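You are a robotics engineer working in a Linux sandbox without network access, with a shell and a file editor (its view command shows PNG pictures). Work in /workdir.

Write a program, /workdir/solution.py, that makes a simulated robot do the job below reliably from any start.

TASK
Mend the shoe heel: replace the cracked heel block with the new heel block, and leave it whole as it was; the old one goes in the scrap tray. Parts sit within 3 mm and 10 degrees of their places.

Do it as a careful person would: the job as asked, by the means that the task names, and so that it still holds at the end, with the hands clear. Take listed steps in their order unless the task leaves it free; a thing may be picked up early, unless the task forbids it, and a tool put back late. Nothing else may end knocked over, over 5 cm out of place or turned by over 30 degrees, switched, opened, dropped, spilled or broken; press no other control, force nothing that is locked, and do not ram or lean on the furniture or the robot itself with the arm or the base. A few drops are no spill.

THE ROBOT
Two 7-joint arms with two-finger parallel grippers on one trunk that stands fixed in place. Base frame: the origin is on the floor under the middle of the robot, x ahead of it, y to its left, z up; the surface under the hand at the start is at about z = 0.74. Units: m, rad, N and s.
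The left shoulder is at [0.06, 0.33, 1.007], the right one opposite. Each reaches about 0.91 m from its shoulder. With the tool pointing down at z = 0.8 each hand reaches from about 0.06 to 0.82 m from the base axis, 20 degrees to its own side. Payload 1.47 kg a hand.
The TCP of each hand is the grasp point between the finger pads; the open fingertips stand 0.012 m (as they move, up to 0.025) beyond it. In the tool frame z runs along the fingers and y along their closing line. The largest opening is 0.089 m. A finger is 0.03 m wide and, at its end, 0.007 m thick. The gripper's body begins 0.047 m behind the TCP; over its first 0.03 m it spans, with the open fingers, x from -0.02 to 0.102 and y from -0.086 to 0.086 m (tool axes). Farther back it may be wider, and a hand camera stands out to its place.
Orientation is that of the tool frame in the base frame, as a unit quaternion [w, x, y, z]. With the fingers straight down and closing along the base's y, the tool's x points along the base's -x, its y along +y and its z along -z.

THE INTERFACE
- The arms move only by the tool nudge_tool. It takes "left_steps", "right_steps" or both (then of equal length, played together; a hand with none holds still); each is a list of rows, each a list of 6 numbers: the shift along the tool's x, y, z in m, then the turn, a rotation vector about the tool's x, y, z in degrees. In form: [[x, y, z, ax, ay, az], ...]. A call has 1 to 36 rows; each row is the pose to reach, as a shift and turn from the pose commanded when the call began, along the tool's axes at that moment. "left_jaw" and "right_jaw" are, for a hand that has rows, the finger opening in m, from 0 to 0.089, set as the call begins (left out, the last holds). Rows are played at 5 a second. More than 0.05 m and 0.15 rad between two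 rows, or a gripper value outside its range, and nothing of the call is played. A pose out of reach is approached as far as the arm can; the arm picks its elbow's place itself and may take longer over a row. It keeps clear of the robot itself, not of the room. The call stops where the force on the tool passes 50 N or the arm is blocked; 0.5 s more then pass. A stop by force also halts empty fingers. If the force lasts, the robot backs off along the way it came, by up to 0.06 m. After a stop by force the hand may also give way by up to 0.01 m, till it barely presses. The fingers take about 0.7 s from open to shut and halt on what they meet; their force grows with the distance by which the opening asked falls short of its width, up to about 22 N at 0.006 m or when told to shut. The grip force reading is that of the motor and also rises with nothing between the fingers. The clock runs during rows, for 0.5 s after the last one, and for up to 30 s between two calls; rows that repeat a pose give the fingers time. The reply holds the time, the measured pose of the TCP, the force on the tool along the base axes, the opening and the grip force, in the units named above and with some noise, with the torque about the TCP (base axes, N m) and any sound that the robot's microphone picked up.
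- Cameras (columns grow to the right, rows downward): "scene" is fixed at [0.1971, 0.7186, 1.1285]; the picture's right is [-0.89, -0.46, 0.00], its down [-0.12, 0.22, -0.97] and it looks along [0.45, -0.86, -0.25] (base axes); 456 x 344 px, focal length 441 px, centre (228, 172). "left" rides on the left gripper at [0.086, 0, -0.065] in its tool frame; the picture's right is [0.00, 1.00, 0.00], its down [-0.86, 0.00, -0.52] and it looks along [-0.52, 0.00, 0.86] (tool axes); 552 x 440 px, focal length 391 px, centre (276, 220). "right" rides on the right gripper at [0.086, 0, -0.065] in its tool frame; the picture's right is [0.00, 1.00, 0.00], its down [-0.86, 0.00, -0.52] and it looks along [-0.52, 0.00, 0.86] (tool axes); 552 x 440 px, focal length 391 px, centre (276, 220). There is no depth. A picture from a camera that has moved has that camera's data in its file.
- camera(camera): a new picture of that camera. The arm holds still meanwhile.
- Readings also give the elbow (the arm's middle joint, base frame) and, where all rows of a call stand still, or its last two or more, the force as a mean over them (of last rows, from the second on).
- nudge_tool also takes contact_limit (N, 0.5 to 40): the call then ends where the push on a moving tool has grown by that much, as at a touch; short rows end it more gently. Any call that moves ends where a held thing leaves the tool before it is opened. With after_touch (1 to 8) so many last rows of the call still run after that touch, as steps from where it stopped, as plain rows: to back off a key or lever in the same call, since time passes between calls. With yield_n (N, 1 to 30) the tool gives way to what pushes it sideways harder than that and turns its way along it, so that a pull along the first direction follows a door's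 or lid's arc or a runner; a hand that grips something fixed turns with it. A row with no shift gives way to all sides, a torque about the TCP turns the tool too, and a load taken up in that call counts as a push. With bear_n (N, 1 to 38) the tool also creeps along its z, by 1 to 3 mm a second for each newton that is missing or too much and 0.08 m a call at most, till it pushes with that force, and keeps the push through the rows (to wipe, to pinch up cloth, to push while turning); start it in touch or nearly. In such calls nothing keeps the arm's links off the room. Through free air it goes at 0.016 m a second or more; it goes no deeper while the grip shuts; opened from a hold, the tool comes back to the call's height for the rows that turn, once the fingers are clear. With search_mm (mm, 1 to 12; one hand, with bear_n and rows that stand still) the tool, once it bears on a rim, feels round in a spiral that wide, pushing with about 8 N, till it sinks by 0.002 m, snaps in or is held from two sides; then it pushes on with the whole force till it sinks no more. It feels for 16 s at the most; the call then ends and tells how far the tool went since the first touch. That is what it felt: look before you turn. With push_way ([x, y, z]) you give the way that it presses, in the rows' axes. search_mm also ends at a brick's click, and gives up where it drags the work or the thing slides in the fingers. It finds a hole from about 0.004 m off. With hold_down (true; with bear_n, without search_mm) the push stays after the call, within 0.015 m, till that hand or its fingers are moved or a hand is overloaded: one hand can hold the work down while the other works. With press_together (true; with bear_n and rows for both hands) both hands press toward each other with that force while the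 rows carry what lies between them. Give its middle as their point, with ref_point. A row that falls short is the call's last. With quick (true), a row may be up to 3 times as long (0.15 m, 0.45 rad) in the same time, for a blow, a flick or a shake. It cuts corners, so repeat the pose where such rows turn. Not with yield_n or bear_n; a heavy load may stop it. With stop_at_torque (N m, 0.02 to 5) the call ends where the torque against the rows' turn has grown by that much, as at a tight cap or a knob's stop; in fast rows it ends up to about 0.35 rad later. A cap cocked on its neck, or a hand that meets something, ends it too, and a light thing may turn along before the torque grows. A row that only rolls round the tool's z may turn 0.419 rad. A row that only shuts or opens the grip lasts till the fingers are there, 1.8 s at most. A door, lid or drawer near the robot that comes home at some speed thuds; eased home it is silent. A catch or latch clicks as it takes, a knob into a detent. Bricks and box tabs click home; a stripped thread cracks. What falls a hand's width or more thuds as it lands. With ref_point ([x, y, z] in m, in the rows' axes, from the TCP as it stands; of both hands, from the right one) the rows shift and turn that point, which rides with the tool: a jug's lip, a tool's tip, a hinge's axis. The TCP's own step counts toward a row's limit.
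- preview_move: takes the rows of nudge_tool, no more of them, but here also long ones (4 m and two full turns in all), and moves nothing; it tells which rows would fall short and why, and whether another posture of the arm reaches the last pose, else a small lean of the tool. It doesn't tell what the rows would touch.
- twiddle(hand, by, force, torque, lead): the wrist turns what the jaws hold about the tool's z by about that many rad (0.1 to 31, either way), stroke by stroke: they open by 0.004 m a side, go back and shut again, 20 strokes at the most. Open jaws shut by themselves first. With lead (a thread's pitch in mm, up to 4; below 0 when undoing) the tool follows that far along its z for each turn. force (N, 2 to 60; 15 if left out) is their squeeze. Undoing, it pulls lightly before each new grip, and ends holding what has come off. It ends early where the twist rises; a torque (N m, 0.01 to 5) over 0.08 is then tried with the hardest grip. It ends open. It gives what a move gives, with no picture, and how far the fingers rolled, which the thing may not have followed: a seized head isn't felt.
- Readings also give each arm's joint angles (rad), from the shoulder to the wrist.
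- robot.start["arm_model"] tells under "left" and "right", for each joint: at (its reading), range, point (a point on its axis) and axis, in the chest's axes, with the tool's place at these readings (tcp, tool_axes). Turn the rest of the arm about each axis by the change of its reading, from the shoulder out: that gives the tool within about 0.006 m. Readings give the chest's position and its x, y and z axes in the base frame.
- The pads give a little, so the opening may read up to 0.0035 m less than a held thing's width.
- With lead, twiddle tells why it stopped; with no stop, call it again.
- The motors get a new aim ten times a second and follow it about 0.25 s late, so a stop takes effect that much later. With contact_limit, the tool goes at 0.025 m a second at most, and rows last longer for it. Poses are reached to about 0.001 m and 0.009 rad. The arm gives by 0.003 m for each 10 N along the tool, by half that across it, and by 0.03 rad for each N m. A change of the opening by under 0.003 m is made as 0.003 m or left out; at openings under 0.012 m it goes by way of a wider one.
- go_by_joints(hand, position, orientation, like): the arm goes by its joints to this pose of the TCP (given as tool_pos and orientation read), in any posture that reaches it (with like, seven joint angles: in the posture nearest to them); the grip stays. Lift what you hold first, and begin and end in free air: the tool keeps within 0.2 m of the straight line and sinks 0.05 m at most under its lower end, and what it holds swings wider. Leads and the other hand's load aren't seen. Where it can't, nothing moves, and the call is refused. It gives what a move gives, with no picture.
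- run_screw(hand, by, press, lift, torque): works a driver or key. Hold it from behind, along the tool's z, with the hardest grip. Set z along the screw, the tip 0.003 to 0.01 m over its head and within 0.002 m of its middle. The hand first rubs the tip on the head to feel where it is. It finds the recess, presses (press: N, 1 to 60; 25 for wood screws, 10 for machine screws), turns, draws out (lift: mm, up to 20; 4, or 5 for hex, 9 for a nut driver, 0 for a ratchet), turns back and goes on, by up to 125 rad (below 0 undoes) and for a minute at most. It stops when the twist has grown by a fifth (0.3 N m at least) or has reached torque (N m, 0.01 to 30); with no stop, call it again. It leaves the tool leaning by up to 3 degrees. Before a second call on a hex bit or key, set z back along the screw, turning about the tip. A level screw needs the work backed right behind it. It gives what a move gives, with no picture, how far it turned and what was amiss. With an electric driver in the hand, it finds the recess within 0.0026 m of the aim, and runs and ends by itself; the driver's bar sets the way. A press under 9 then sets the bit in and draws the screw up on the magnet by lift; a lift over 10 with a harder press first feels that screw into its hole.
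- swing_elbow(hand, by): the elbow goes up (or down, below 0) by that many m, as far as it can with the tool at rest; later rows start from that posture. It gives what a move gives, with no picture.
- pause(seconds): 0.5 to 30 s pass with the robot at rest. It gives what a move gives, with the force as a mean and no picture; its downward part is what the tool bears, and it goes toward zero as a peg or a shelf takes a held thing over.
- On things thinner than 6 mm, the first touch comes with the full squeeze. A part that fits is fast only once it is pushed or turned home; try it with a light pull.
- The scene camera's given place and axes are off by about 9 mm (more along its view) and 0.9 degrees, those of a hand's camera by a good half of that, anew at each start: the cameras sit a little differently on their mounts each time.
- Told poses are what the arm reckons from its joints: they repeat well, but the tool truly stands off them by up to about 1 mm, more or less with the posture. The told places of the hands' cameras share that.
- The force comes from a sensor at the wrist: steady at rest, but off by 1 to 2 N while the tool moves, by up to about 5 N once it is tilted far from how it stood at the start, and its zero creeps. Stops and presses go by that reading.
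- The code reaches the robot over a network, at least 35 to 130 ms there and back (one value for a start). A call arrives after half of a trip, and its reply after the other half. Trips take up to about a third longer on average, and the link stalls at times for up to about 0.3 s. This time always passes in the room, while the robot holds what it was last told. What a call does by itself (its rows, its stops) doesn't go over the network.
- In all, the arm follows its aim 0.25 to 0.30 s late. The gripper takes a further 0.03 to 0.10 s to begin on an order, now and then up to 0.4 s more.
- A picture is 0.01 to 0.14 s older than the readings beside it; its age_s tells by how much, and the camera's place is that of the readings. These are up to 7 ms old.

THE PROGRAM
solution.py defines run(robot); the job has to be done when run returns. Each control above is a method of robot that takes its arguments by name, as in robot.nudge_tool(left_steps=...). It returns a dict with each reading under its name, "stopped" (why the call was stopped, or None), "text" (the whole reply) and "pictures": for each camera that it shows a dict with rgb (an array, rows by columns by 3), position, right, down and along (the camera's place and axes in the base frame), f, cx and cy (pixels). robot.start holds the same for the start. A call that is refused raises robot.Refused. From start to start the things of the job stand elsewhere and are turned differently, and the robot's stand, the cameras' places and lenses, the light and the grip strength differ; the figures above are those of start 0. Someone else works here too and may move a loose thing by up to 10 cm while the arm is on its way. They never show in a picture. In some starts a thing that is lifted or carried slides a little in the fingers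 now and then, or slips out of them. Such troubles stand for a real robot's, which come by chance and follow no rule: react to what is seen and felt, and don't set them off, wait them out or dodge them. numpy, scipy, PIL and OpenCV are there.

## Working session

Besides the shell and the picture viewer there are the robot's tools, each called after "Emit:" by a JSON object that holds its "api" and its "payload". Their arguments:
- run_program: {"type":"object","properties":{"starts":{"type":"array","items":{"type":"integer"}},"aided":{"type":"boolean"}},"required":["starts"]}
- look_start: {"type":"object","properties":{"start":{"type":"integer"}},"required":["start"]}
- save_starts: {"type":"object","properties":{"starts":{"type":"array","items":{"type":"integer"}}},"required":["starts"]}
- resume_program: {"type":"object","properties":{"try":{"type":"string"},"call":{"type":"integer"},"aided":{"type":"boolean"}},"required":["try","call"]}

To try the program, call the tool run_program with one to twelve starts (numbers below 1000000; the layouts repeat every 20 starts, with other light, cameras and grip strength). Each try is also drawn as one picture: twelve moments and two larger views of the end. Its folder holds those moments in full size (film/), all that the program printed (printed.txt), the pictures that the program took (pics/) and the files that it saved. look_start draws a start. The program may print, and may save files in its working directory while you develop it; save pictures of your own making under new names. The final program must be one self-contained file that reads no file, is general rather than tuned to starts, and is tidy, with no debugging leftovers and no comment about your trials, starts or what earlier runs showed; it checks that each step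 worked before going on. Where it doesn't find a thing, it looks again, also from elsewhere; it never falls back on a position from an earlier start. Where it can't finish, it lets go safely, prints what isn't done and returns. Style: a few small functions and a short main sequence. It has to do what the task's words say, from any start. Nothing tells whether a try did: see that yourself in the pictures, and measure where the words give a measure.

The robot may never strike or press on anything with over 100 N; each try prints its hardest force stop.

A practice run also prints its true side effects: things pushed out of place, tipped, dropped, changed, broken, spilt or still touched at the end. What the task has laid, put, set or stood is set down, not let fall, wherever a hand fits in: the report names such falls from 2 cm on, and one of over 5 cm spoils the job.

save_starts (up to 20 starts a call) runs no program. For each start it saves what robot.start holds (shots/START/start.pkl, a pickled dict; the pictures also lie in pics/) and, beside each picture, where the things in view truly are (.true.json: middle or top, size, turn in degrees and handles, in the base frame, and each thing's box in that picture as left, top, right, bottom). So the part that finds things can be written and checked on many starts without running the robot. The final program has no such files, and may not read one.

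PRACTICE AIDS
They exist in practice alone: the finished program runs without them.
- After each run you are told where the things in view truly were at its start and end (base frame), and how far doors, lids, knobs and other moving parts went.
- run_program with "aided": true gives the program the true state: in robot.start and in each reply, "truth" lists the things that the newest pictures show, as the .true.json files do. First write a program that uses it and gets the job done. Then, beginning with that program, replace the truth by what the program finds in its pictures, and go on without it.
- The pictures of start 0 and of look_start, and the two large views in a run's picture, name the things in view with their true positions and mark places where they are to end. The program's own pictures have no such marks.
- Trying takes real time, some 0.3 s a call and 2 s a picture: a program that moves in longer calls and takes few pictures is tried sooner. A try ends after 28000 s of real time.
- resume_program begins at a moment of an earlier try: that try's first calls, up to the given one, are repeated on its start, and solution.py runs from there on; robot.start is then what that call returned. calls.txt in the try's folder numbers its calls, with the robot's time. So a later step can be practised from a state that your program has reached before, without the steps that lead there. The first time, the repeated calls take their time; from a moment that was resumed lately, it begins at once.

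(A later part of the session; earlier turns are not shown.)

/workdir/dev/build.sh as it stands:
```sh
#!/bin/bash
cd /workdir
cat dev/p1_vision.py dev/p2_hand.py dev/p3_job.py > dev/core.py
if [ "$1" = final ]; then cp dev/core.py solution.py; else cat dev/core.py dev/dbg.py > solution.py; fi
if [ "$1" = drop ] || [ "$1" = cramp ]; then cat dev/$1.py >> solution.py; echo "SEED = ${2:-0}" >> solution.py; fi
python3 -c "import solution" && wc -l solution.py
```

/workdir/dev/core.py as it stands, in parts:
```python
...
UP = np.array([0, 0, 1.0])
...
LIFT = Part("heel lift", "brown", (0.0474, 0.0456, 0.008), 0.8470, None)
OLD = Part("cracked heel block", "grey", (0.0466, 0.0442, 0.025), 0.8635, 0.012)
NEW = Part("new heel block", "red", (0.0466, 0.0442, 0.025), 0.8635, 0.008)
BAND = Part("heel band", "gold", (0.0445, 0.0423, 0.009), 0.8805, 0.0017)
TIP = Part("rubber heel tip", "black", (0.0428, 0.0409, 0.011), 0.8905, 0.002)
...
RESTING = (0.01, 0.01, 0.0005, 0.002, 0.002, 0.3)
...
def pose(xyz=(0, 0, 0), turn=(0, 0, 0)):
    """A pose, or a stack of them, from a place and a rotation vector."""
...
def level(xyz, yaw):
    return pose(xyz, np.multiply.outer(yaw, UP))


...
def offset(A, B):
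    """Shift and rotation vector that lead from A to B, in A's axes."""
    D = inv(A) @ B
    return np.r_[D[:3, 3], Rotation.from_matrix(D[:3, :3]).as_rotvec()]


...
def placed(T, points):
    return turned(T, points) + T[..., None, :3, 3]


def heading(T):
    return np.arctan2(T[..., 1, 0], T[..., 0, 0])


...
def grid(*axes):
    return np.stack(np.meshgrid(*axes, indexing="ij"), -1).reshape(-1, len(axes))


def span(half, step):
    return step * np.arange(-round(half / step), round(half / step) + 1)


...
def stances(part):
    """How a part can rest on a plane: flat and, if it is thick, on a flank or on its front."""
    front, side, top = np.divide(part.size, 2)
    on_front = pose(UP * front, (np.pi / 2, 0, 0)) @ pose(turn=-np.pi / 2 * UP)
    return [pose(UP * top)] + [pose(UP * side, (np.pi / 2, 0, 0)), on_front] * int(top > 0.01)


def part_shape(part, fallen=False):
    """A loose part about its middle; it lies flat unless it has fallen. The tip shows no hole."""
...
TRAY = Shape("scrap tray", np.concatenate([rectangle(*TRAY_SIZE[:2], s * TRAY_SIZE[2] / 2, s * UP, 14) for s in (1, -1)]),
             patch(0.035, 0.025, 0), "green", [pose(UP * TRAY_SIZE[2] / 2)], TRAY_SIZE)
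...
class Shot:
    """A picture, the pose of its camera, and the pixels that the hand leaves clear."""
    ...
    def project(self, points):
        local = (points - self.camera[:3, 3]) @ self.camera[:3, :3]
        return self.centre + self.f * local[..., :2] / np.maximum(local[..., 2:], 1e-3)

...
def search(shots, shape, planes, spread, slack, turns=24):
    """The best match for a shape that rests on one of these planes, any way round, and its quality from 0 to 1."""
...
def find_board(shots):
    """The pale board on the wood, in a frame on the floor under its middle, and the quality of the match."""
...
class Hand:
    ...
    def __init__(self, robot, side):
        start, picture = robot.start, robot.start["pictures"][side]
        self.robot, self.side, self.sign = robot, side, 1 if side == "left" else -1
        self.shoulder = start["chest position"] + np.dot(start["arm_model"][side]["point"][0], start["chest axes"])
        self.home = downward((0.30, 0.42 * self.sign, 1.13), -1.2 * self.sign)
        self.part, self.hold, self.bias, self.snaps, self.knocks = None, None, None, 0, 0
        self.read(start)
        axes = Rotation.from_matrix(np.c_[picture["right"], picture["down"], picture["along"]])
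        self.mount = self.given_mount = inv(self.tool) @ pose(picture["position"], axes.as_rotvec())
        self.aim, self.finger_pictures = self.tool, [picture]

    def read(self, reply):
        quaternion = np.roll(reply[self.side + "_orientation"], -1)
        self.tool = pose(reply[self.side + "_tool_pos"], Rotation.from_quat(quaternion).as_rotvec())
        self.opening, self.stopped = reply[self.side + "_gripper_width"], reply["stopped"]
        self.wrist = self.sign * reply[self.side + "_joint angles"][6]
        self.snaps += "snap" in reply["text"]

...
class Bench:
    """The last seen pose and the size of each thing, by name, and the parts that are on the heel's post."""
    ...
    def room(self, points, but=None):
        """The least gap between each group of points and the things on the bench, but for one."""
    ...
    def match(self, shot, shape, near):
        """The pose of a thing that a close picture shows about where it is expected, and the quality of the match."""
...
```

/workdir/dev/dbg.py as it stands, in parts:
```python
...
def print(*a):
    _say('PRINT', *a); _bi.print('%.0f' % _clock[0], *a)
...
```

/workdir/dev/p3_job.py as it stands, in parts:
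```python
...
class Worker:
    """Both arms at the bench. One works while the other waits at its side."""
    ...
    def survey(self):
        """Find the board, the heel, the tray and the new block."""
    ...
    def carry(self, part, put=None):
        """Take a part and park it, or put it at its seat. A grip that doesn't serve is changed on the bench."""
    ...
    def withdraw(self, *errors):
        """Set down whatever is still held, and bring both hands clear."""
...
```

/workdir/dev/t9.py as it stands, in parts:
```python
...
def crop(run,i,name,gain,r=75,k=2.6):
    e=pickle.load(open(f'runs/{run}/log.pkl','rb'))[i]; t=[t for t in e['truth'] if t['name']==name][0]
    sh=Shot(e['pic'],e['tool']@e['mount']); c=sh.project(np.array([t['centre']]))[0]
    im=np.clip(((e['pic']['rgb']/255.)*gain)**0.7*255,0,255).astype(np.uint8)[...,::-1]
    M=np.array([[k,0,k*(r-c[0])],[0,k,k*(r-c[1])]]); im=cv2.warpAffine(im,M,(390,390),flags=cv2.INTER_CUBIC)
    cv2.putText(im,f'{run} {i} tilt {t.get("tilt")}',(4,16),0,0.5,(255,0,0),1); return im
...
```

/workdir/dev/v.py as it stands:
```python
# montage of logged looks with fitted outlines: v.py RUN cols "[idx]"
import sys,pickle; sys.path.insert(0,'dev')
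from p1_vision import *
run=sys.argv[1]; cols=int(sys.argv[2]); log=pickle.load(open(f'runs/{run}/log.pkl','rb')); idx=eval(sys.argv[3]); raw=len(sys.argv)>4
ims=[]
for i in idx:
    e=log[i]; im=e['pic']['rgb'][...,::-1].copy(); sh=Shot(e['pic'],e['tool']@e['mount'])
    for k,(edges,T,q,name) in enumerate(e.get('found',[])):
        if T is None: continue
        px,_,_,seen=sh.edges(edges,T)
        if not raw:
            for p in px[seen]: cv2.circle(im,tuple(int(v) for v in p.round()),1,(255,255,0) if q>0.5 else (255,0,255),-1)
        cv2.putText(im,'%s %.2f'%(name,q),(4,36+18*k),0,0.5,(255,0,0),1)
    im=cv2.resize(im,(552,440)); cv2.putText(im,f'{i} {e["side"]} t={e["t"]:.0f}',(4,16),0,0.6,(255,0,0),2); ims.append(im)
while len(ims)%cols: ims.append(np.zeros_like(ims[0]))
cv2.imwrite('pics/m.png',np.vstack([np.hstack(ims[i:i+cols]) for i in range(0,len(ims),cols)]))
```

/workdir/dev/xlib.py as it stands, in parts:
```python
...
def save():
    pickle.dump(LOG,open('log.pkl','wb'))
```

View /workdir/pics/m.png

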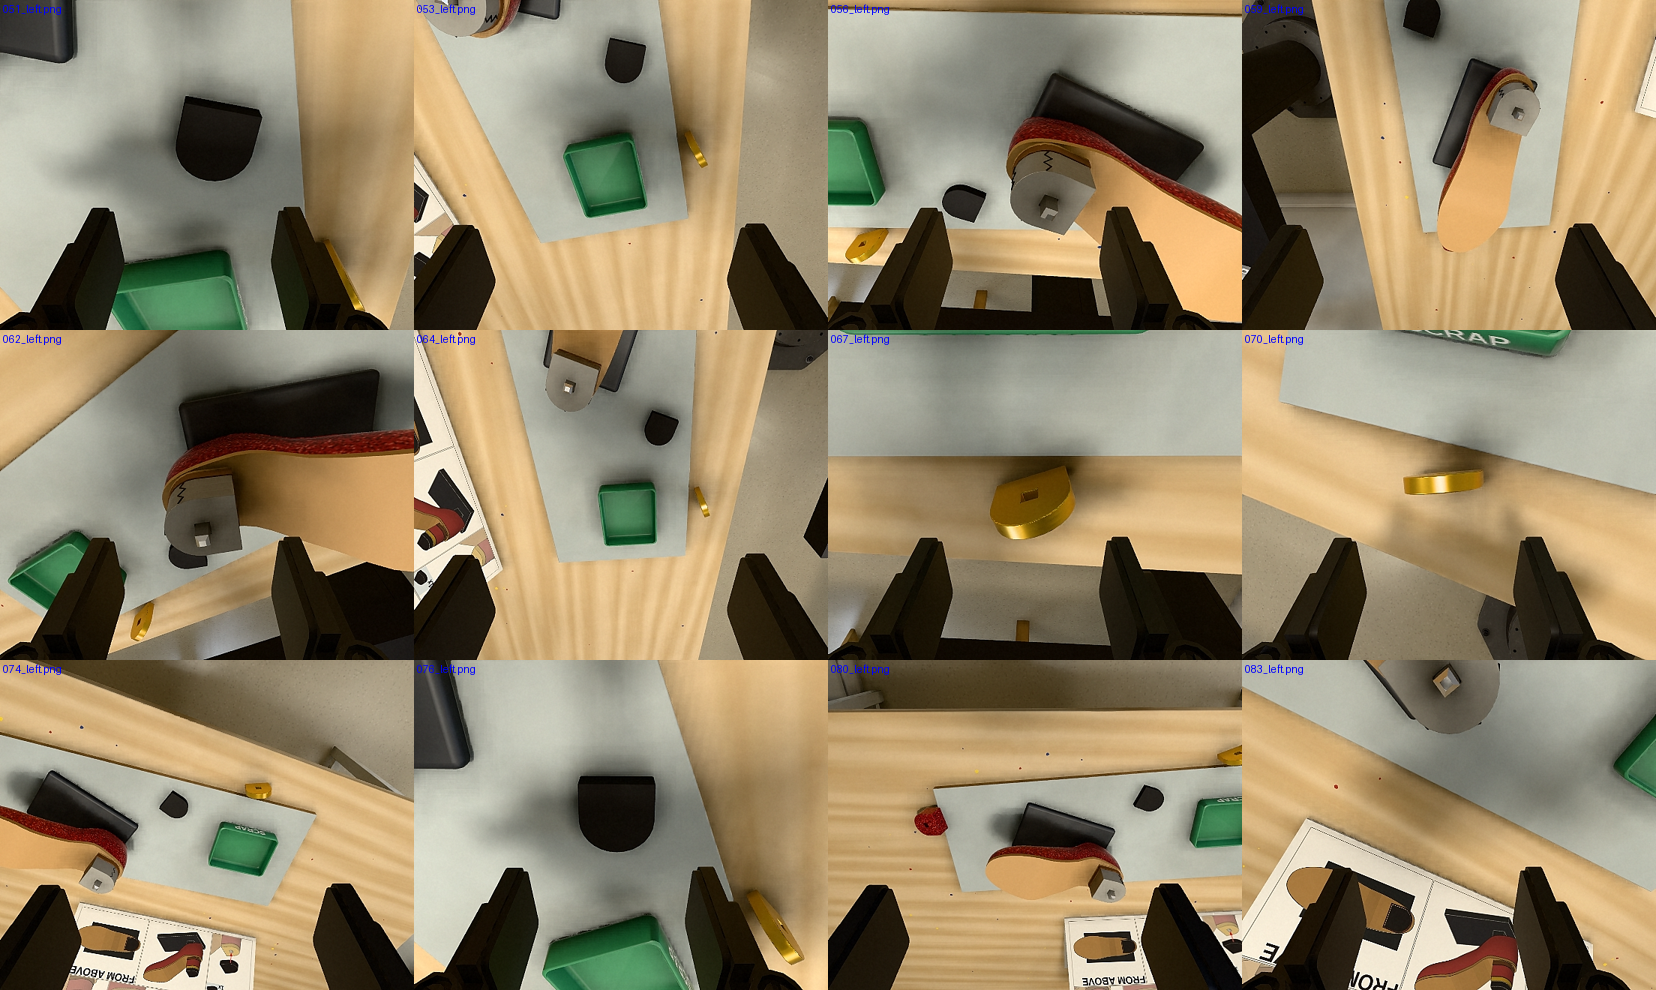

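```bash
cd /workdir && python3 - <<'E'
def sub(path, a, b):
    s=open(path).read(); assert s.count(a)==1,(path,a); open(path,'w').write(s.replace(a,b))
sub('dev/p1_vision.py','''    """How a part can rest on a plane: flat and, if it is thick, on a flank or on its front."""''','''    """How a part can rest on a plane: flat, on a flank, or on its front."""''')
sub('dev/p1_vision.py','''    return [pose(UP * top)] + [pose(UP * side, (np.pi / 2, 0, 0)), on_front] * int(top > 0.01)''','''    return [pose(UP * top), pose(UP * side, (np.pi / 2, 0, 0)), on_front]''')
E
dev/build.sh final; cat > dev/t30.py <<'E'
import sys, json, glob, time, numpy as np
sys.path.insert(0,'/workdir/dev')
from core import *
from PIL import Image
def load(f):
    d=json.load(open(f[:-3]+'json')); d['rgb']=np.array(Image.open(f).convert('RGB'))
    R=Rotation.from_matrix(np.c_[d['right'],d['down'],d['along']])
    return Shot(d,pose(d['position'],R.as_rotvec()))
b=Bench.__new__(Bench); b.board=level((0.569,0.149,0),np.radians(4)); b.at={'heel':level((0.595,0.124,0),np.radians(-110)),TRAY.name:level((0.534,0.347,0.764),np.radians(-86))}
b.ground = placed(b.board, grid(span(0.27, 0.006) - 0.06, span(0.6, 0.006), [0]))
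shape=part_shape(BAND,True)
def fmt(T): return 'None' if T is None else '%s z-axis %s x-axis %s'%(T[:3,3].round(4),T[:3,2].round(2),T[:3,0].round(2))
planes=b.planes(shape,b.ground); places=planes[:,:3,3]
planes=planes[b.room(places[:,None]+UP*0.02,shape.name)>-0.012]
for n in (51,53,56,59,62,64,67,70,74,76,80):
    s=load('runs/025_start115/pics/%03d_left.png'%n); t=time.time()
    T,q=search([s],shape,planes,RESTING,0.004)
    print(n,'%.2f'%q,fmt(T),'%.1fs'%(time.time()-t))
    if n in (67,70):
        T,q=b.match(s,shape,level((0.414,0.326,0.745),0.3)); print('   match %.2f'%q,fmt(T))
E
python3 dev/t30.py
```

```text
1050 solution.py
51 0.41 [0.6833 0.3108 0.7528] z-axis [0.38 0.08 0.92] x-axis [-0.57  0.8   0.17] 0.5s
53 0.73 [0.4168 0.3217 0.7623] z-axis [-0.92 -0.4   0.  ] x-axis [-0. -0. -1.] 1.8s
56 0.65 [0.4145 0.3302 0.7623] z-axis [-0.92 -0.4  -0.  ] x-axis [ 0.  0. -1.] 1.0s
59 0.57 [0.395  0.2269 0.7622] z-axis [-0.01 -1.    0.  ] x-axis [ 0. -0. -1.] 2.1s
62 0.66 [0.4167 0.3268 0.7623] z-axis [0.92 0.39 0.  ] x-axis [ 0.  0. -1.] 1.0s
64 0.73 [0.4169 0.322  0.7623] z-axis [ 0.92  0.38 -0.  ] x-axis [-0. -0. -1.] 1.9s
67 0.69 [0.4161 0.33   0.7629] z-axis [0.92 0.39 0.  ] x-axis [ 0.  0. -1.] 0.6s
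   match 0.70 [0.4168 0.3299 0.7638] z-axis [0.92 0.4  0.  ] x-axis [ 0. -0. -1.]
70 0.65 [0.4152 0.33   0.7623] z-axis [-0.92 -0.4   0.  ] x-axis [-0. -0. -1.] 0.6s
   match 0.66 [0.4147 0.3298 0.7624] z-axis [0.92 0.4  0.  ] x-axis [ 0.  0. -1.]
74 0.75 [0.4119 0.3219 0.7623] z-axis [ 0.91  0.42 -0.  ] x-axis [-0.  0. -1.] 2.0s
76 0.31 [0.7091 0.2778 0.75  ] z-axis [0.24 0.07 0.97] x-axis [-0.46  0.89  0.05] 0.5s
80 0.59 [0.4878 0.2012 0.7564] z-axis [0. 0. 1.] x-axis [-0.37 -0.93  0.  ] 2.0s
```

```bash
cd /workdir && cat > dev/res.py <<'E'


# ---- resume harness: carry on from a state in which tip and band are off the heel
_Worker_init, _survey = Worker.__init__, Worker.survey
def _run(robot):
    real = robot.r
    start = dict(robot.start)
    _bi.print([k for k in start if not k.startswith(('left', 'right'))])
    if 'arm_model' not in start:
        start['arm_model'] = {s: {'point': [[0.06, 0.33 * g, 0.0]]} for s, g in (('left', 1), ('right', -1))}
    rep = robot.nudge_tool(left_steps=[[0, 0, -0.04 * k, 0, 0, 0] for k in (1, 2, 3, 3, 3)], left_jaw=0.089, right_steps=[[0] * 6] * 5, right_jaw=0.089)
    pics = {}
    for s in ('left', 'right'):
        rep = robot.camera(camera=s); pics[s] = rep['pictures'][s]
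    start.update(rep); start['pictures'] = pics
    robot.start = start
    worker, errors = Worker(robot), (Stuck, Mishap, robot.Refused)
    init = Bench.__init__
    def bench_init(self, *a):
        init(self, *a); self.stack = [LIFT, OLD]
    Bench.__init__ = bench_init
    try:
        worker.survey()
        worker.bench.at[TIP.name] = level((0.492, 0.205, 0.7575), np.radians(-109))
        worker.bench.at[BAND.name] = level((0.48, 0.26, 0.7565), 0)
        worker.dropped.add(BAND)
        for step in [(BAND, None), (OLD, worker.scrap), (NEW, worker.mount), (BAND, worker.mount), (TIP, worker.mount)]:
            worker.carry(*step)
        print("The heel is mended.")
    except errors as reason:
        print(f"Stopped: {reason}.")
    worker.withdraw(*errors)
E
sed -i 's/\[ "$1" = cramp \]/[ "$1" = cramp ] || [ "$1" = res ] || [ "$1" = edge ]/' dev/build.sh && dev/build.sh res
```

```text
1174 solution.py
```

Emit:
{"api": "resume_program", "payload": {"try": "025_start115", "call": 39, "aided": true}}

```text
start 115: the program ran to its end; ended at 131 s after 31 calls; force stops 0; side effects: none; picture: runs/026_start115/film.png
truly, at the start (base frame, m): upturned shoe middle [0.566, 0.044, 0.823], turned -110.0 degrees; heel lift middle [0.595, 0.124, 0.847], turned -110.0 degrees; new heel block middle [0.533, -0.182, 0.759], turned 103.0 degrees; heel band middle [0.595, 0.124, 0.88], turned -110.0 degrees; rubber heel tip middle [0.595, 0.124, 0.891], turned -110.0 degrees; cracked heel block middle [0.595, 0.124, 0.863], turned -110.0 degrees; scrap tray top [0.534, 0.347, 0.756], turned -86.0 degrees; scrap tray middle [0.534, 0.347, 0.764], turned -86.0 degrees; heel work board middle [0.569, 0.149, 0.746], turned -86.0 degrees
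truly, at the end (base frame, m): upturned shoe middle [0.566, 0.044, 0.823], turned -110.0 degrees; heel lift middle [0.595, 0.124, 0.847], turned -110.0 degrees; new heel block middle [0.533, -0.182, 0.759], turned 103.0 degrees; heel band middle [0.414, 0.326, 0.762], turned -157.0 degrees; rubber heel tip middle [0.492, 0.205, 0.757], turned -109.0 degrees; cracked heel block middle [0.594, 0.124, 0.863], turned -110.0 degrees; scrap tray top [0.534, 0.347, 0.756], turned -86.0 degrees; scrap tray middle [0.534, 0.347, 0.764], turned -86.0 degrees
['stopped', 'text', 'time_s', 'chest position', 'chest axes', 'truth', 'pictures', 'arm_model']
120 Stopped: the work board isn't to be seen.
t=131 calls=31 pics=7 elbows 0.38 0.38
```

```bash
cd /workdir && cut -c1-220 runs/026_start115/log.txt | head -40; python3 dev/v.py 026_start115 4 "[0,1,2,3,4,5,6]" raw
```

```text
  68.1 c1       l 5 {'left_jaw': 0.089, 'right_jaw': 0.089} [0.5018, 0.2122, 0.9572] F [0.0, 0.3, 0.5] w 0.0888 j7 -83 E [0.104, 0.3219, 1.3012]  
  70.4 c4       l 7  [0.5015, 0.2127, 1.1398] F [0.0, 0.2, 0.3] w 0.0888 j7 -82 E [0.1, 0.324, 1.3018]  
  72.3 c5       l 6  [0.5024, 0.2126, 1.02] F [0.1, 0.1, 0.4] w 0.0888 j7 -82 E [0.094, 0.3289, 1.303]  
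  74.4 c6      J l [0.2994, 0.4198, 1.1302] E [-0.085, 0.281, 1.2629] [-0.332, -0.716, -0.017, 2.178, -0.009, 1.677, -1.548] [-0.36 -0.6   0.    2.1   0.    1.7  -1.56]  
  75.7 c7       r 3 {'right_jaw': 0.089} [0.3, -0.4202, 1.1298] F [0.1, -0.1, -0.1] w 0.0888 j7 -88 E [-0.0849, -0.2819, 1.263]  
  77.4 c8      J r [0.33, -0.1996, 1.15] E [-0.0381, -0.3789, 1.284] [0.463, -0.555, -0.007, 2.021, -0.007, 1.672, -2.339] [ 0.45 -0.6   0.    2.1   0.    1.7  -2.34]  
  77.4 c8   LOOK #0 right (0.3300 -0.1996 1.1500) y160.1 t0.2
  79.0 c10      r 3  [0.3295, -0.2, 1.1501] F [-0.1, -0.1, -0.1] w 0.0888 j7 -134 E [-0.0381, -0.3789, 1.284]  
  80.8 c11     J r [0.2996, -0.4204, 1.1299] E [-0.084, -0.2819, 1.2631] [-0.328, -0.712, -0.017, 2.175, -0.012, 1.681, -1.543] [-0.36 -0.6   0.    2.1   0.    1.7  -1.56]  
  82.1 c12      l 3 {'left_jaw': 0.089} [0.3001, 0.4195, 1.1297] F [-0.2, 0.2, 0.3] w 0.0888 j7 -89 E [-0.0839, 0.2818, 1.263]  
  84.0 c13     J l [0.3298, 0.1994, 1.1499] E [-0.038, 0.3801, 1.2841] [0.466, -0.555, -0.009, 2.021, -0.007, 1.67, -2.337] [ 0.45 -0.6   0.    2.1   0.    1.7  -2.34]  
  84.0 c13  LOOK #1 left (0.3298 0.1994 1.1499) y-160.2 t0.3
  85.5 c15      l 3 {'left_jaw': 0.089} [0.3299, 0.1998, 1.1498] F [0.0, 0.2, 0.6] w 0.0888 j7 -134 E [-0.038, 0.3801, 1.2841]  
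  87.0 c16     J l [0.3497, -0.0007, 1.1499] E [0.0801, 0.3139, 1.3041] [1.058, -0.094, -0.192, 1.618, -0.014, 1.616, -2.279] [ 0.85 -0.6   0.    2.1   0.    1.7  -2.29]  
  87.0 c16  LOOK #2 left (0.3497 -0.0007 1.1499) y179.9 t0.3
  92.2 c18      l 16 {'left_jaw': 0.089} [0.5502, 0.152, 1.101] F [0.1, -0.1, 0.4] w 0.0888 j7 -73 E [0.148, 0.281, 1.2869]  
  92.2 c18  LOOK #3 left (0.5502 0.1520 1.1010) y-89.9 t0.4
 100.1 c20      l 28 {'left_jaw': 0.089} [0.5205, 0.1498, 1.1009] F [0.1, 0.4, 0.1] w 0.0888 j7 110 E [0.123, 0.2971, 1.296]  
 100.1 c20  LOOK #4 left (0.5205 0.1498 1.1009) y90.0 t0.3
 103.0 c22      l 3  [0.5205, 0.1498, 1.1009] F [0.1, 0.4, 0.3] w 0.0888 j7 110 E [0.123, 0.2971, 1.296]  
 107.8 c23     J l [0.2996, 0.4199, 1.1295] E [-0.0849, 0.282, 1.263] [-0.33, -0.716, -0.017, 2.178, -0.01, 1.677, -1.545] [-0.36 -0.6   0.    2.1   0.    1.7  -1.56]  
 111.6 c24      r 16 {'right_jaw': 0.089} [0.5498, -0.1493, 1.1009] F [-0.1, 0.1, -0.1] w 0.0888 j7 -67 E [0.159, -0.311, 1.2871]  
 111.6 c24  LOOK #5 right (0.5498 -0.1493 1.1009) y89.8 t0.1
 120.1 c26      r 28 {'right_jaw': 0.089} [0.5208, -0.1496, 1.0999] F [0.0, -0.1, -0.1] w 0.0888 j7 112 E [0.1279, -0.308, 1.2959]  
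 120.1 c26  LOOK #6 right (0.5208 -0.1496 1.0999) y-89.8 t0.2
 120.1 c27  PRINT Stopped: the work board isn't to be seen.
 124.0 c28      r 3  [0.5208, -0.1496, 1.0999] F [0.1, -0.1, 0.0] w 0.0888 j7 112 E [0.1279, -0.308, 1.2959]  
 128.8 c29     J r [0.2997, -0.4204, 1.1297] E [-0.084, -0.2821, 1.2631] [-0.326, -0.714, -0.019, 2.176, -0.014, 1.679, -1.545] [-0.36 -0.6   0.    2.1   0.    1.7  -1.56]  
 130.0 c30      l 3  [0.2998, 0.4199, 1.1295] F [-0.1, 0.3, 0.3] w 0.0888 j7 -88 E [-0.0838, 0.2819, 1.2629]  
 130.9 c31     J l [0.2998, 0.4198, 1.1295] E [-0.0838, 0.2819, 1.2629] [-0.328, -0.714, -0.017, 2.178, -0.01, 1.677, -1.543] [-0.36 -0.6   0.    2.1   0.    1.7  -1.56]  
```

View /workdir/pics/m.png

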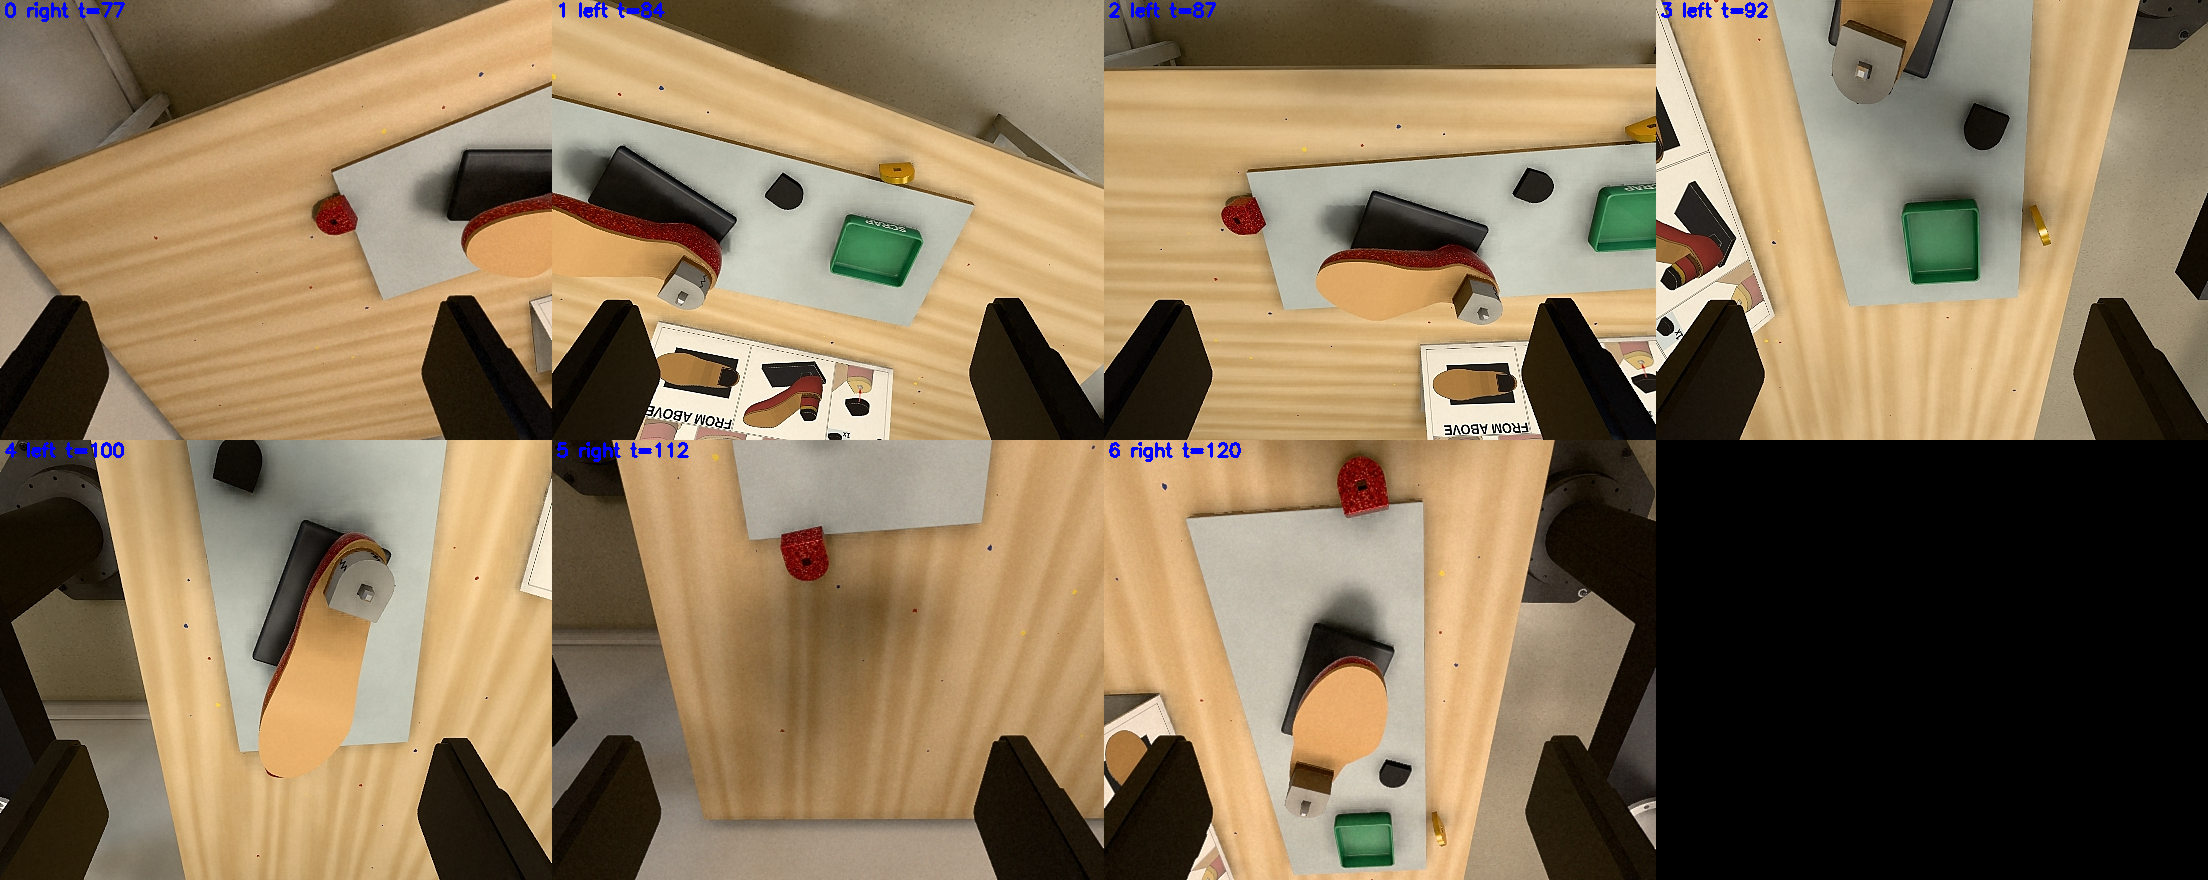

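```bash
cd /workdir && cat > dev/t31.py <<'E'
import sys, pickle, numpy as np
sys.path.insert(0,'/workdir/dev')
from core import *
L=pickle.load(open('runs/026_start115/log.pkl','rb'))
shots=[Shot(e['pic'],e['tool']@e['mount']) for e in L]
for e in L:
    p=e['pic']; R=Rotation.from_matrix(np.c_[p['right'],p['down'],p['along']])
    print(e['side'],(offset(pose(p['position'],R.as_rotvec()),e['tool']@e['mount'])*np.repeat([1000,57.3],3)).round(1))
for n in range(3,8):
    T,q=find_board(shots[:n]); print(n,T[:3,3].round(3),np.degrees(heading(T)).round(1),round(q,2))
E
python3 dev/t31.py
```

```text
right [ 2.9  3.7  3.8 -0.1  0.2 -0.1]
left [ 8.000e-01  6.190e+01 -1.022e+02 -1.000e-01 -0.000e+00  1.000e-01]
left [ 1.700e+00  6.260e+01 -1.024e+02  1.000e-01 -1.000e-01 -0.000e+00]
left [ 1.000e-01  6.180e+01 -1.025e+02 -0.000e+00  0.000e+00  1.000e-01]
left [ 2.200e+00  6.180e+01 -1.026e+02  1.000e-01 -0.000e+00 -0.000e+00]
right [ 3.2  2.8  2.8 -0.1  0.1 -0.1]
right [ 1.8  3.   3.1 -0.1  0.2  0. ]
3 [ 0.612  0.218 -0.   ] 4.2 0.3
4 [ 0.609  0.217 -0.   ] 4.5 0.35
5 [ 0.609  0.217 -0.   ] 4.4 0.33
6 [ 0.609  0.217 -0.   ] 4.4 0.31
7 [ 0.615  0.149 -0.   ] 4.4 0.26
```

```bash
cd /workdir && sed -i "s/^    pics = {}/    pics = {}; start.update(rep)/" dev/res.py && dev/build.sh res
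```

```text
1174 solution.py
```

Emit:
{"api": "resume_program", "payload": {"try": "025_start115", "call": 39, "aided": true}}

```text
start 115: the program ran to its end; ended at 361 s after 149 calls; force stops 0; side effects: none; picture: runs/027_start115/film.png
truly, at the start (base frame, m): upturned shoe middle [0.566, 0.044, 0.823], turned -110.0 degrees; heel lift middle [0.595, 0.124, 0.847], turned -110.0 degrees; new heel block middle [0.533, -0.182, 0.759], turned 103.0 degrees; heel band middle [0.595, 0.124, 0.88], turned -110.0 degrees; rubber heel tip middle [0.595, 0.124, 0.891], turned -110.0 degrees; cracked heel block middle [0.595, 0.124, 0.863], turned -110.0 degrees; scrap tray top [0.534, 0.347, 0.756], turned -86.0 degrees; scrap tray middle [0.534, 0.347, 0.764], turned -86.0 degrees; heel work board middle [0.569, 0.149, 0.746], turned -86.0 degrees
truly, at the end (base frame, m): upturned shoe middle [0.567, 0.044, 0.823], turned -110.0 degrees; heel lift middle [0.595, 0.124, 0.847], turned -110.0 degrees; new heel block middle [0.595, 0.123, 0.863], turned -110.0 degrees; heel band middle [0.595, 0.124, 0.88], turned -109.0 degrees; rubber heel tip middle [0.595, 0.124, 0.891], turned -109.0 degrees; cracked heel block middle [0.534, 0.347, 0.768], turned 5.0 degrees; scrap tray top [0.534, 0.347, 0.756], turned -86.0 degrees; scrap tray middle [0.534, 0.347, 0.764], turned -86.0 degrees
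['stopped', 'text', 'time_s', 'chest position', 'chest axes', 'truth', 'pictures', 'arm_model']
353 The heel is mended.
t=361 calls=149 pics=38 elbows 0.38 0.38
```

```bash
cd /workdir && awk '/>> pick heel band/{n++} />> pick cracked/{exit} n>=1' runs/027_start115/log.txt | cut -c1-230
```

```text
  85.4 c16  >> pick heel band
  98.5 c17      l 36 {'left_jaw': 0.06} [0.4793, 0.2584, 0.9494] F [0.0, 0.3, 0.3] w 0.06 j7 100 E [0.076, 0.333, 1.304]  
 100.2 c18      l 5 {'left_jaw': 0.06} [0.4783, 0.2588, 0.8361] F [0.2, 0.2, 0.5] w 0.06 j7 98 E [0.1279, 0.3161, 1.2961]  
 100.2 c18  LOOK #3 left (0.4783 0.2588 0.8361) y89.8 t0.3
 100.2 c19    match heel band gold 3 q 0.17 moved 51.0 (0.5051 0.2946 0.7967) y-153.2 t67.7 ERR 91.1 -31.4 34.7 yaw 3.8 (true tilt 90) 2.5s
 100.2 c19    search heel band gold [3] 18149 24  q 0.35 (0.4926 0.2016 0.7567) y-108.7 t0.0 ERR 78.6 -124.4 -5.3 yaw 48.3 (true tilt 90) 0.5s
 110.8 c20      l 34 {'left_jaw': 0.06} [0.491, 0.1988, 0.8374] F [0.0, 0.4, 0.2] w 0.06 j7 -94 E [0.1443, 0.292, 1.29]  
 110.8 c20  LOOK #4 left (0.4910 0.1988 0.8374) y-108.8 t0.3
 110.8 c21    match heel band gold 4 q 0.38 moved 3.1 (0.4924 0.2045 0.7566) y-109.6 t0.0 ERR 78.4 -121.5 -5.4 yaw 47.4 (true tilt 90) 0.5s
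 113.5 c22      l 7 {'left_jaw': 0.089} [0.4916, 0.1994, 1.0201] F [0.1, 0.3, 0.2] w 0.0888 j7 -91 E [0.0881, 0.3291, 1.303]  
 114.5 c23     J l [0.48, 0.2605, 1.0302] E [0.0631, 0.343, 1.304] [0.433, -0.182, -0.248, 2.046, -0.045, 1.276, -1.695] [ 0.17 -0.6   0.    2.1   0.    1.7  -1.73]  
 114.5 c23  LOOK #5 left (0.4800 0.2605 1.0302) y-108.7 t0.3
 114.5 c24    search heel band gold [5] 18114 24  q 0.65 (0.4143 0.3269 0.7623) y-0.6 t90.0 ERR 0.3 0.9 0.3 yaw 156.4 (true tilt 90) 1.5s
 123.9 c25      l 35 {'left_jaw': 0.06} [0.4141, 0.3278, 0.8522] F [0.2, 0.2, 0.3] w 0.06 j7 111 E [0.053, 0.3219, 1.304]  
 123.9 c25  LOOK #6 left (0.4141 0.3278 0.8522) y112.6 t0.2
 123.9 c26    match heel band gold 6 q 0.86 moved 1.1 (0.4148 0.3261 0.7629) y56.8 t89.9 ERR 0.8 0.1 0.9 yaw -146.2 (true tilt 90) 0.4s
 125.7 c27      l 3 {'left_jaw': 0.06} [0.4141, 0.3279, 0.8522] F [0.2, 0.3, 0.3] w 0.06 j7 111 E [0.053, 0.3219, 1.304]  
 125.7 c27  >> straddle heel band (0.4140 0.3279 0.7929) y112.7 t0.1
 125.7 c27  >> feel (0.4140 0.3279 0.7929) y112.7 t0.1
 129.0 c28      l 13 {'contact_limit': 4} [0.4143, 0.3281, 0.7929] F [-0.3, 0.2, 0.6] w 0.06 j7 113 E [0.104, 0.3281, 1.3008]  
 129.0 c28  << left -0.0 mm
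 129.0 c28  LOOK #7 left (0.4143 0.3281 0.7929) y112.6 t0.2
 129.0 c29    match heel band gold 7 q 0.78 moved 2.6 (0.4136 0.3283 0.7638) y138.5 t90.0 ERR -0.4 2.3 1.8 yaw -64.5 (true tilt 90) 0.4s
 129.0 c29  >> feel (0.4129 0.3301 0.7939) y112.2 t0.1
 130.6 c30      l 2 {'contact_limit': 4} [0.4135, 0.3299, 0.7942] F [0.0, 0.2, 0.2] w 0.06 j7 112 E [0.1021, 0.328, 1.302]  
 130.6 c30  << left 0.3 mm
 132.6 c31      l 5 {'left_jaw': 0.0} [0.4135, 0.3299, 0.7942] F [0.0, 0.2, 0.3] w 0.0092 j7 112 E [0.1021, 0.328, 1.302]  
 132.6 c31  LOOK #8 left (0.4135 0.3299 0.7942) y112.2 t0.2
 132.6 c32    hold heel band q 0.00 at [-1.6  0.  30.4] change [ 0. -0.  0.] [ 0. -0. -0.] bias [ 0.1  0.2 -0.1] ERR -0.8 1.5 1.8 yaw -153.5 (true tilt 90)
 134.6 c33      l 6  [0.4128, 0.3302, 0.8243] F [-0.1, 0.3, -0.2] w 0.0092 j7 111 E [0.0741, 0.3251, 1.304]  
 134.6 c33  >> turn_over
 140.6 c34      l 26  [0.4499, 0.1993, 1.1495] F [-0.1, 0.2, -0.1] w 0.0092 j7 16 E [0.0522, 0.3181, 1.304]  
 142.6 c35      l 7  [0.4504, 0.0, 1.1496] F [0.0, 0.2, -0.1] w 0.0092 j7 44 E [0.1488, 0.2782, 1.2859]  
 142.6 c35  LOOK #9 left (0.4504 0.0000 1.1496) y0.2 t0.3
 142.6 c36    hold heel band q 0.81 at [-2.   0.  26.7] change [-3.7 -0.5  0. ] [ 0.  -0.  -0.1] bias [ 0.1  0.2 -0.1] ERR 2.5 -1.0 4.9 yaw -56.3 (true tilt 89)
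 150.7 c37      r 36 {'right_jaw': 0.06} [0.4491, -0.07, 1.1191] F [0.0, -0.4, 0.4] w 0.06 j7 54 E [0.066, -0.2862, 1.301]  
 150.7 c37  >> feel (0.4486 -0.0208 1.1209) y20.7 t89.9
 153.6 c38      r 11 {'contact_limit': 4} [0.448, -0.0204, 1.1204] F [0.1, -0.5, 0.4] w 0.06 j7 55 E [0.0621, -0.2779, 1.3001]  
 153.6 c38  << left -0.5 mm
 155.7 c39      r 5 {'right_jaw': 0.0} [0.4481, -0.0206, 1.1198] F [-3.1, -1.5, 1.0] w 0.0428 j7 55 E [0.0649, -0.281, 1.301]  
 157.3 c40      l 4 {'left_jaw': 0.0162} [0.4496, -0.0002, 1.1502] F [0.1, 0.0, 0.2] w 0.016 j7 44 E [0.1489, 0.278, 1.286]  
 159.0 c41      l 5  [0.45, -0.0001, 1.2] F [-0.1, 0.0, 0.1] w 0.016 j7 45 E [0.1722, 0.2629, 1.2739]  
 162.9 c42      r 16  [0.4502, -0.1995, 1.1499] F [0.2, 0.2, -0.5] w 0.0428 j7 85 E [0.046, -0.1961, 1.2731]  
 164.3 c43      l 10  [0.4499, 0.0003, 1.2417] F [0.0, 0.2, 0.4] w 0.016 j7 45 E [0.212, 0.2081, 1.2319]  ['left hand out of reach, approached as far as the arm can: row 2 (row 2: the arm is stretched; short by 0.008 m and 0.0 rad
 167.1 c44      l 10  [0.4494, 0.2, 1.15] F [-0.1, 0.3, 0.3] w 0.016 j7 14 E [0.049, 0.308, 1.3041]  
 167.1 c44  LOOK #10 right (0.4502 -0.1995 1.1499) y-90.1 t0.3
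 167.1 c45    hold heel band q 0.00 at [-3.2  0.  20.6] change [0. 0. 0.] [-0.  0.  0.] bias [0. 0. 0.] ERR -0.8 4.6 1.3 yaw -0.1 (true tilt 179)
 167.1 c45  >> park
 167.1 c45  >> set_down (0.4037 -0.2018 0.7445) y-65.1 t0.0
 169.0 c46      l 3  [0.4495, 0.1999, 1.1501] F [0.0, 0.3, 0.2] w 0.016 j7 14 E [0.049, 0.308, 1.3041]  
 171.8 c47     J l [0.3, 0.4202, 1.1297] E [-0.084, 0.2819, 1.263] [-0.325, -0.712, -0.019, 2.176, -0.014, 1.679, -1.543] [-0.36 -0.6   0.    2.1   0.    1.7  -1.56]  
 175.8 c48      r 16  [0.4054, -0.2044, 0.816] F [-0.1, 0.2, -0.2] w 0.0428 j7 55 E [0.0471, -0.192, 1.2701]  
 175.8 c48  LOOK #11 right (0.4054 -0.2044 0.8160) y-65.0 t0.3
 175.8 c49    hold heel band q 0.87 at [ 2.7 -0.1 21.1] change [ 5.9  0.1 -0.5] [ 0.   0.1 -0. ] bias [0. 0. 0.] ERR 0.6 -0.8 0.9 yaw -0.0 (true tilt 179)
 175.8 c49  >> feel (0.4025 -0.1993 0.7716) y-65.1 t0.4
 178.6 c50      r 10 {'contact_limit': 4} [0.4027, -0.1996, 0.7709] F [0.2, 0.2, -0.2] w 0.0428 j7 53 E [0.0801, -0.184, 1.266]  
 178.6 c50  << left -0.7 mm
 178.6 c50  >> feel (0.4025 -0.1993 0.7656) y-65.1 t0.4
 180.1 c51      r 8 {'contact_limit': 3} [0.4025, -0.1995, 0.7668] F [-0.1, 0.1, 0.5] w 0.0428 j7 52 E [0.083, -0.1821, 1.2641] stopped in row 4 (right hand): the force on the tool changed by as much as was asked; the  
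 180.1 c51  << left 1.2 mm
 181.8 c52      r 4 {'right_jaw': 0.0498} [0.4033, -0.1992, 0.7667] F [0.0, 0.1, 0.0] w 0.0496 j7 52 E [0.083, -0.1821, 1.2641]  
 183.5 c53      r 5  [0.4027, -0.1986, 0.8173] F [0.0, 0.2, 0.0] w 0.0496 j7 57 E [0.0439, -0.1939, 1.2721]  
```

View /workdir/runs/027_start115/film.png

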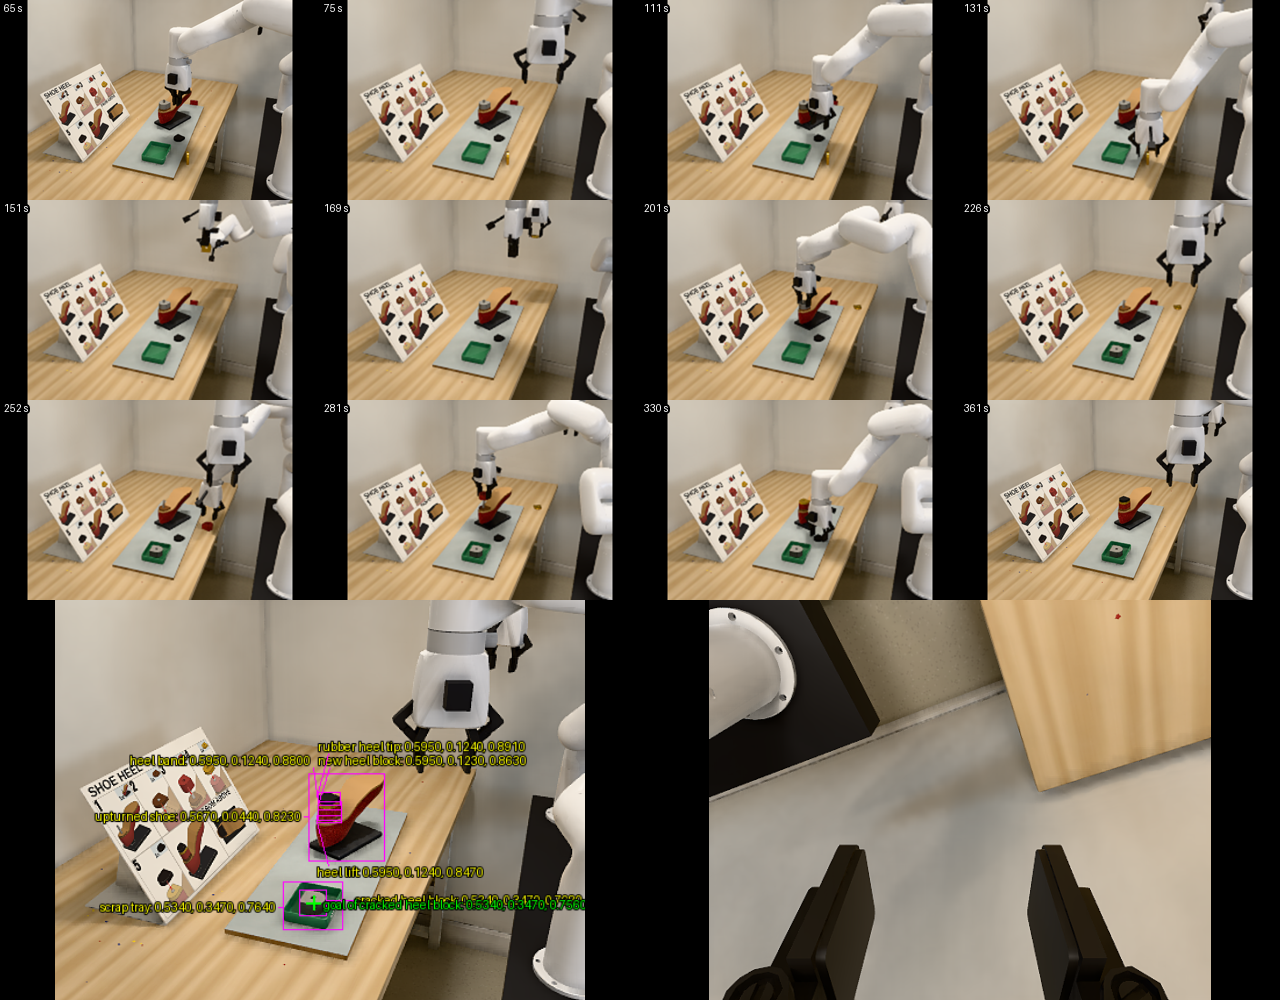

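```bash
cd /workdir && grep -n "LOOK\|match heel band\|>> " runs/027_start115/log.txt | sed -n '/pick heel band/,$p' | grep -A3 "pick heel band" | cut -c1-160; python3 - <<'E'
import pickle, numpy as np, sys
from PIL import Image
sys.path.insert(0,'/workdir/dev')
from core import *
L=pickle.load(open('/workdir/runs/027_start115/log.pkl','rb'))
tiles=[]
for i,e in enumerate(L):
    for t in e['truth'] or []:
        if t['name']=='heel band' and 'box' in t:
            l,tp,r,b=t['box']
            if r-l>95 and not e['part']:
                tiles.append((i,Image.fromarray(e['pic']['rgb']).crop((l-12,tp-12,r+12,b+12)).resize((360,360),Image.BICUBIC),t.get('tilt')))
print([(i,t) for i,_,t in tiles])
im=Image.new('RGB',(360*4,360*((len(tiles)+3)//4)))
for k,(i,p,_) in enumerate(tiles): im.paste(p,(k%4*360,k//4*360))
im.save('/workdir/pics/m.png')
E
```

```text
18:  85.4 c16  >> pick heel band
21: 100.2 c18  LOOK #3 left (0.4783 0.2588 0.8361) y89.8 t0.3
22: 100.2 c19    match heel band gold 3 q 0.17 moved 51.0 (0.5051 0.2946 0.7967) y-153.2 t67.7 ERR 91.1 -31.4 34.7 yaw 3.8 (true tilt 90) 2.5s
25: 110.8 c20  LOOK #4 left (0.4910 0.1988 0.8374) y-108.8 t0.3
--
183: 291.5 c109 >> pick heel band
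185: 296.2 c110 LOOK #28 left (0.4036 -0.2039 0.8266) y-64.9 t0.4
186: 296.2 c111   match heel band gold 28 q 0.90 moved 2.9 (0.4012 -0.2034 0.7456) y-65.0 t0.2 ERR -1.8 -1.4 1.6 yaw 0.0 (true tilt 180) 0.3s
188: 298.0 c112 >> straddle heel band (0.4021 -0.2053 0.7664) y-65.0 t0.2
[]Traceback (most recent call last):
    fh = fp.fileno()
         ^^^^^^^^^
AttributeError: '_idat' object has no attribute 'fileno'

During handling of the above exception, another exception occurred:

Traceback (most recent call last):
  File "<stdin>", line 16, in <module>
ValueError: cannot write empty image
```

View /workdir/pics/m.png

```bash
cd /workdir && python3 - <<'E'
import pickle, numpy as np, sys
from PIL import Image, ImageDraw
sys.path.insert(0,'/workdir/dev')
from core import *
L=pickle.load(open('/workdir/runs/027_start115/log.pkl','rb'))
print([t for t in L[28]['truth'] if t['name']=='heel band'])
tiles=[]
def crop(e,c,label):
    s=Shot(e['pic'],e['tool']@e['mount']); p=s.project(np.array(c)); r=0.036*s.f/norm(np.array(c)-s.camera[:3,3])
    im=Image.fromarray(e['pic']['rgb']).crop((int(p[0]-r),int(p[1]-r),int(p[0]+r),int(p[1]+r))).resize((400,400),Image.BICUBIC)
    ImageDraw.Draw(im).text((3,3),label,fill='blue'); tiles.append(im)
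for i in (7,9,11,28,29,32,33):
    c=[t for t in L[i]['truth'] if t['name']=='heel band']
    if c: crop(L[i],c[0]['centre'],'%d tilt %s'%(i,c[0].get('tilt')))
L=pickle.load(open('/workdir/runs/024_start70/log.pkl','rb'))
n=0
for i,e in enumerate(L):
    for f in e.get('found',[]):
        if f[3]=='heel band' and n<5 and f[1] is not None: crop(e,f[1][:3,3],'upright %d'%i); n+=1
im=Image.new('RGB',(400*4,400*((len(tiles)+3)//4)))
for k,p in enumerate(tiles): im.paste(p,(k%4*400,k//4*400))
im.save('/workdir/pics/m.png')
E
```

```text
[{'name': 'heel band', 'centre': [0.403, -0.202, 0.744], 'size': [0.045, 0.043, 0.009], 'yaw': -65.0, 'tilt': 180, 'foot_top_z': [0.74, 0.749]}]
```

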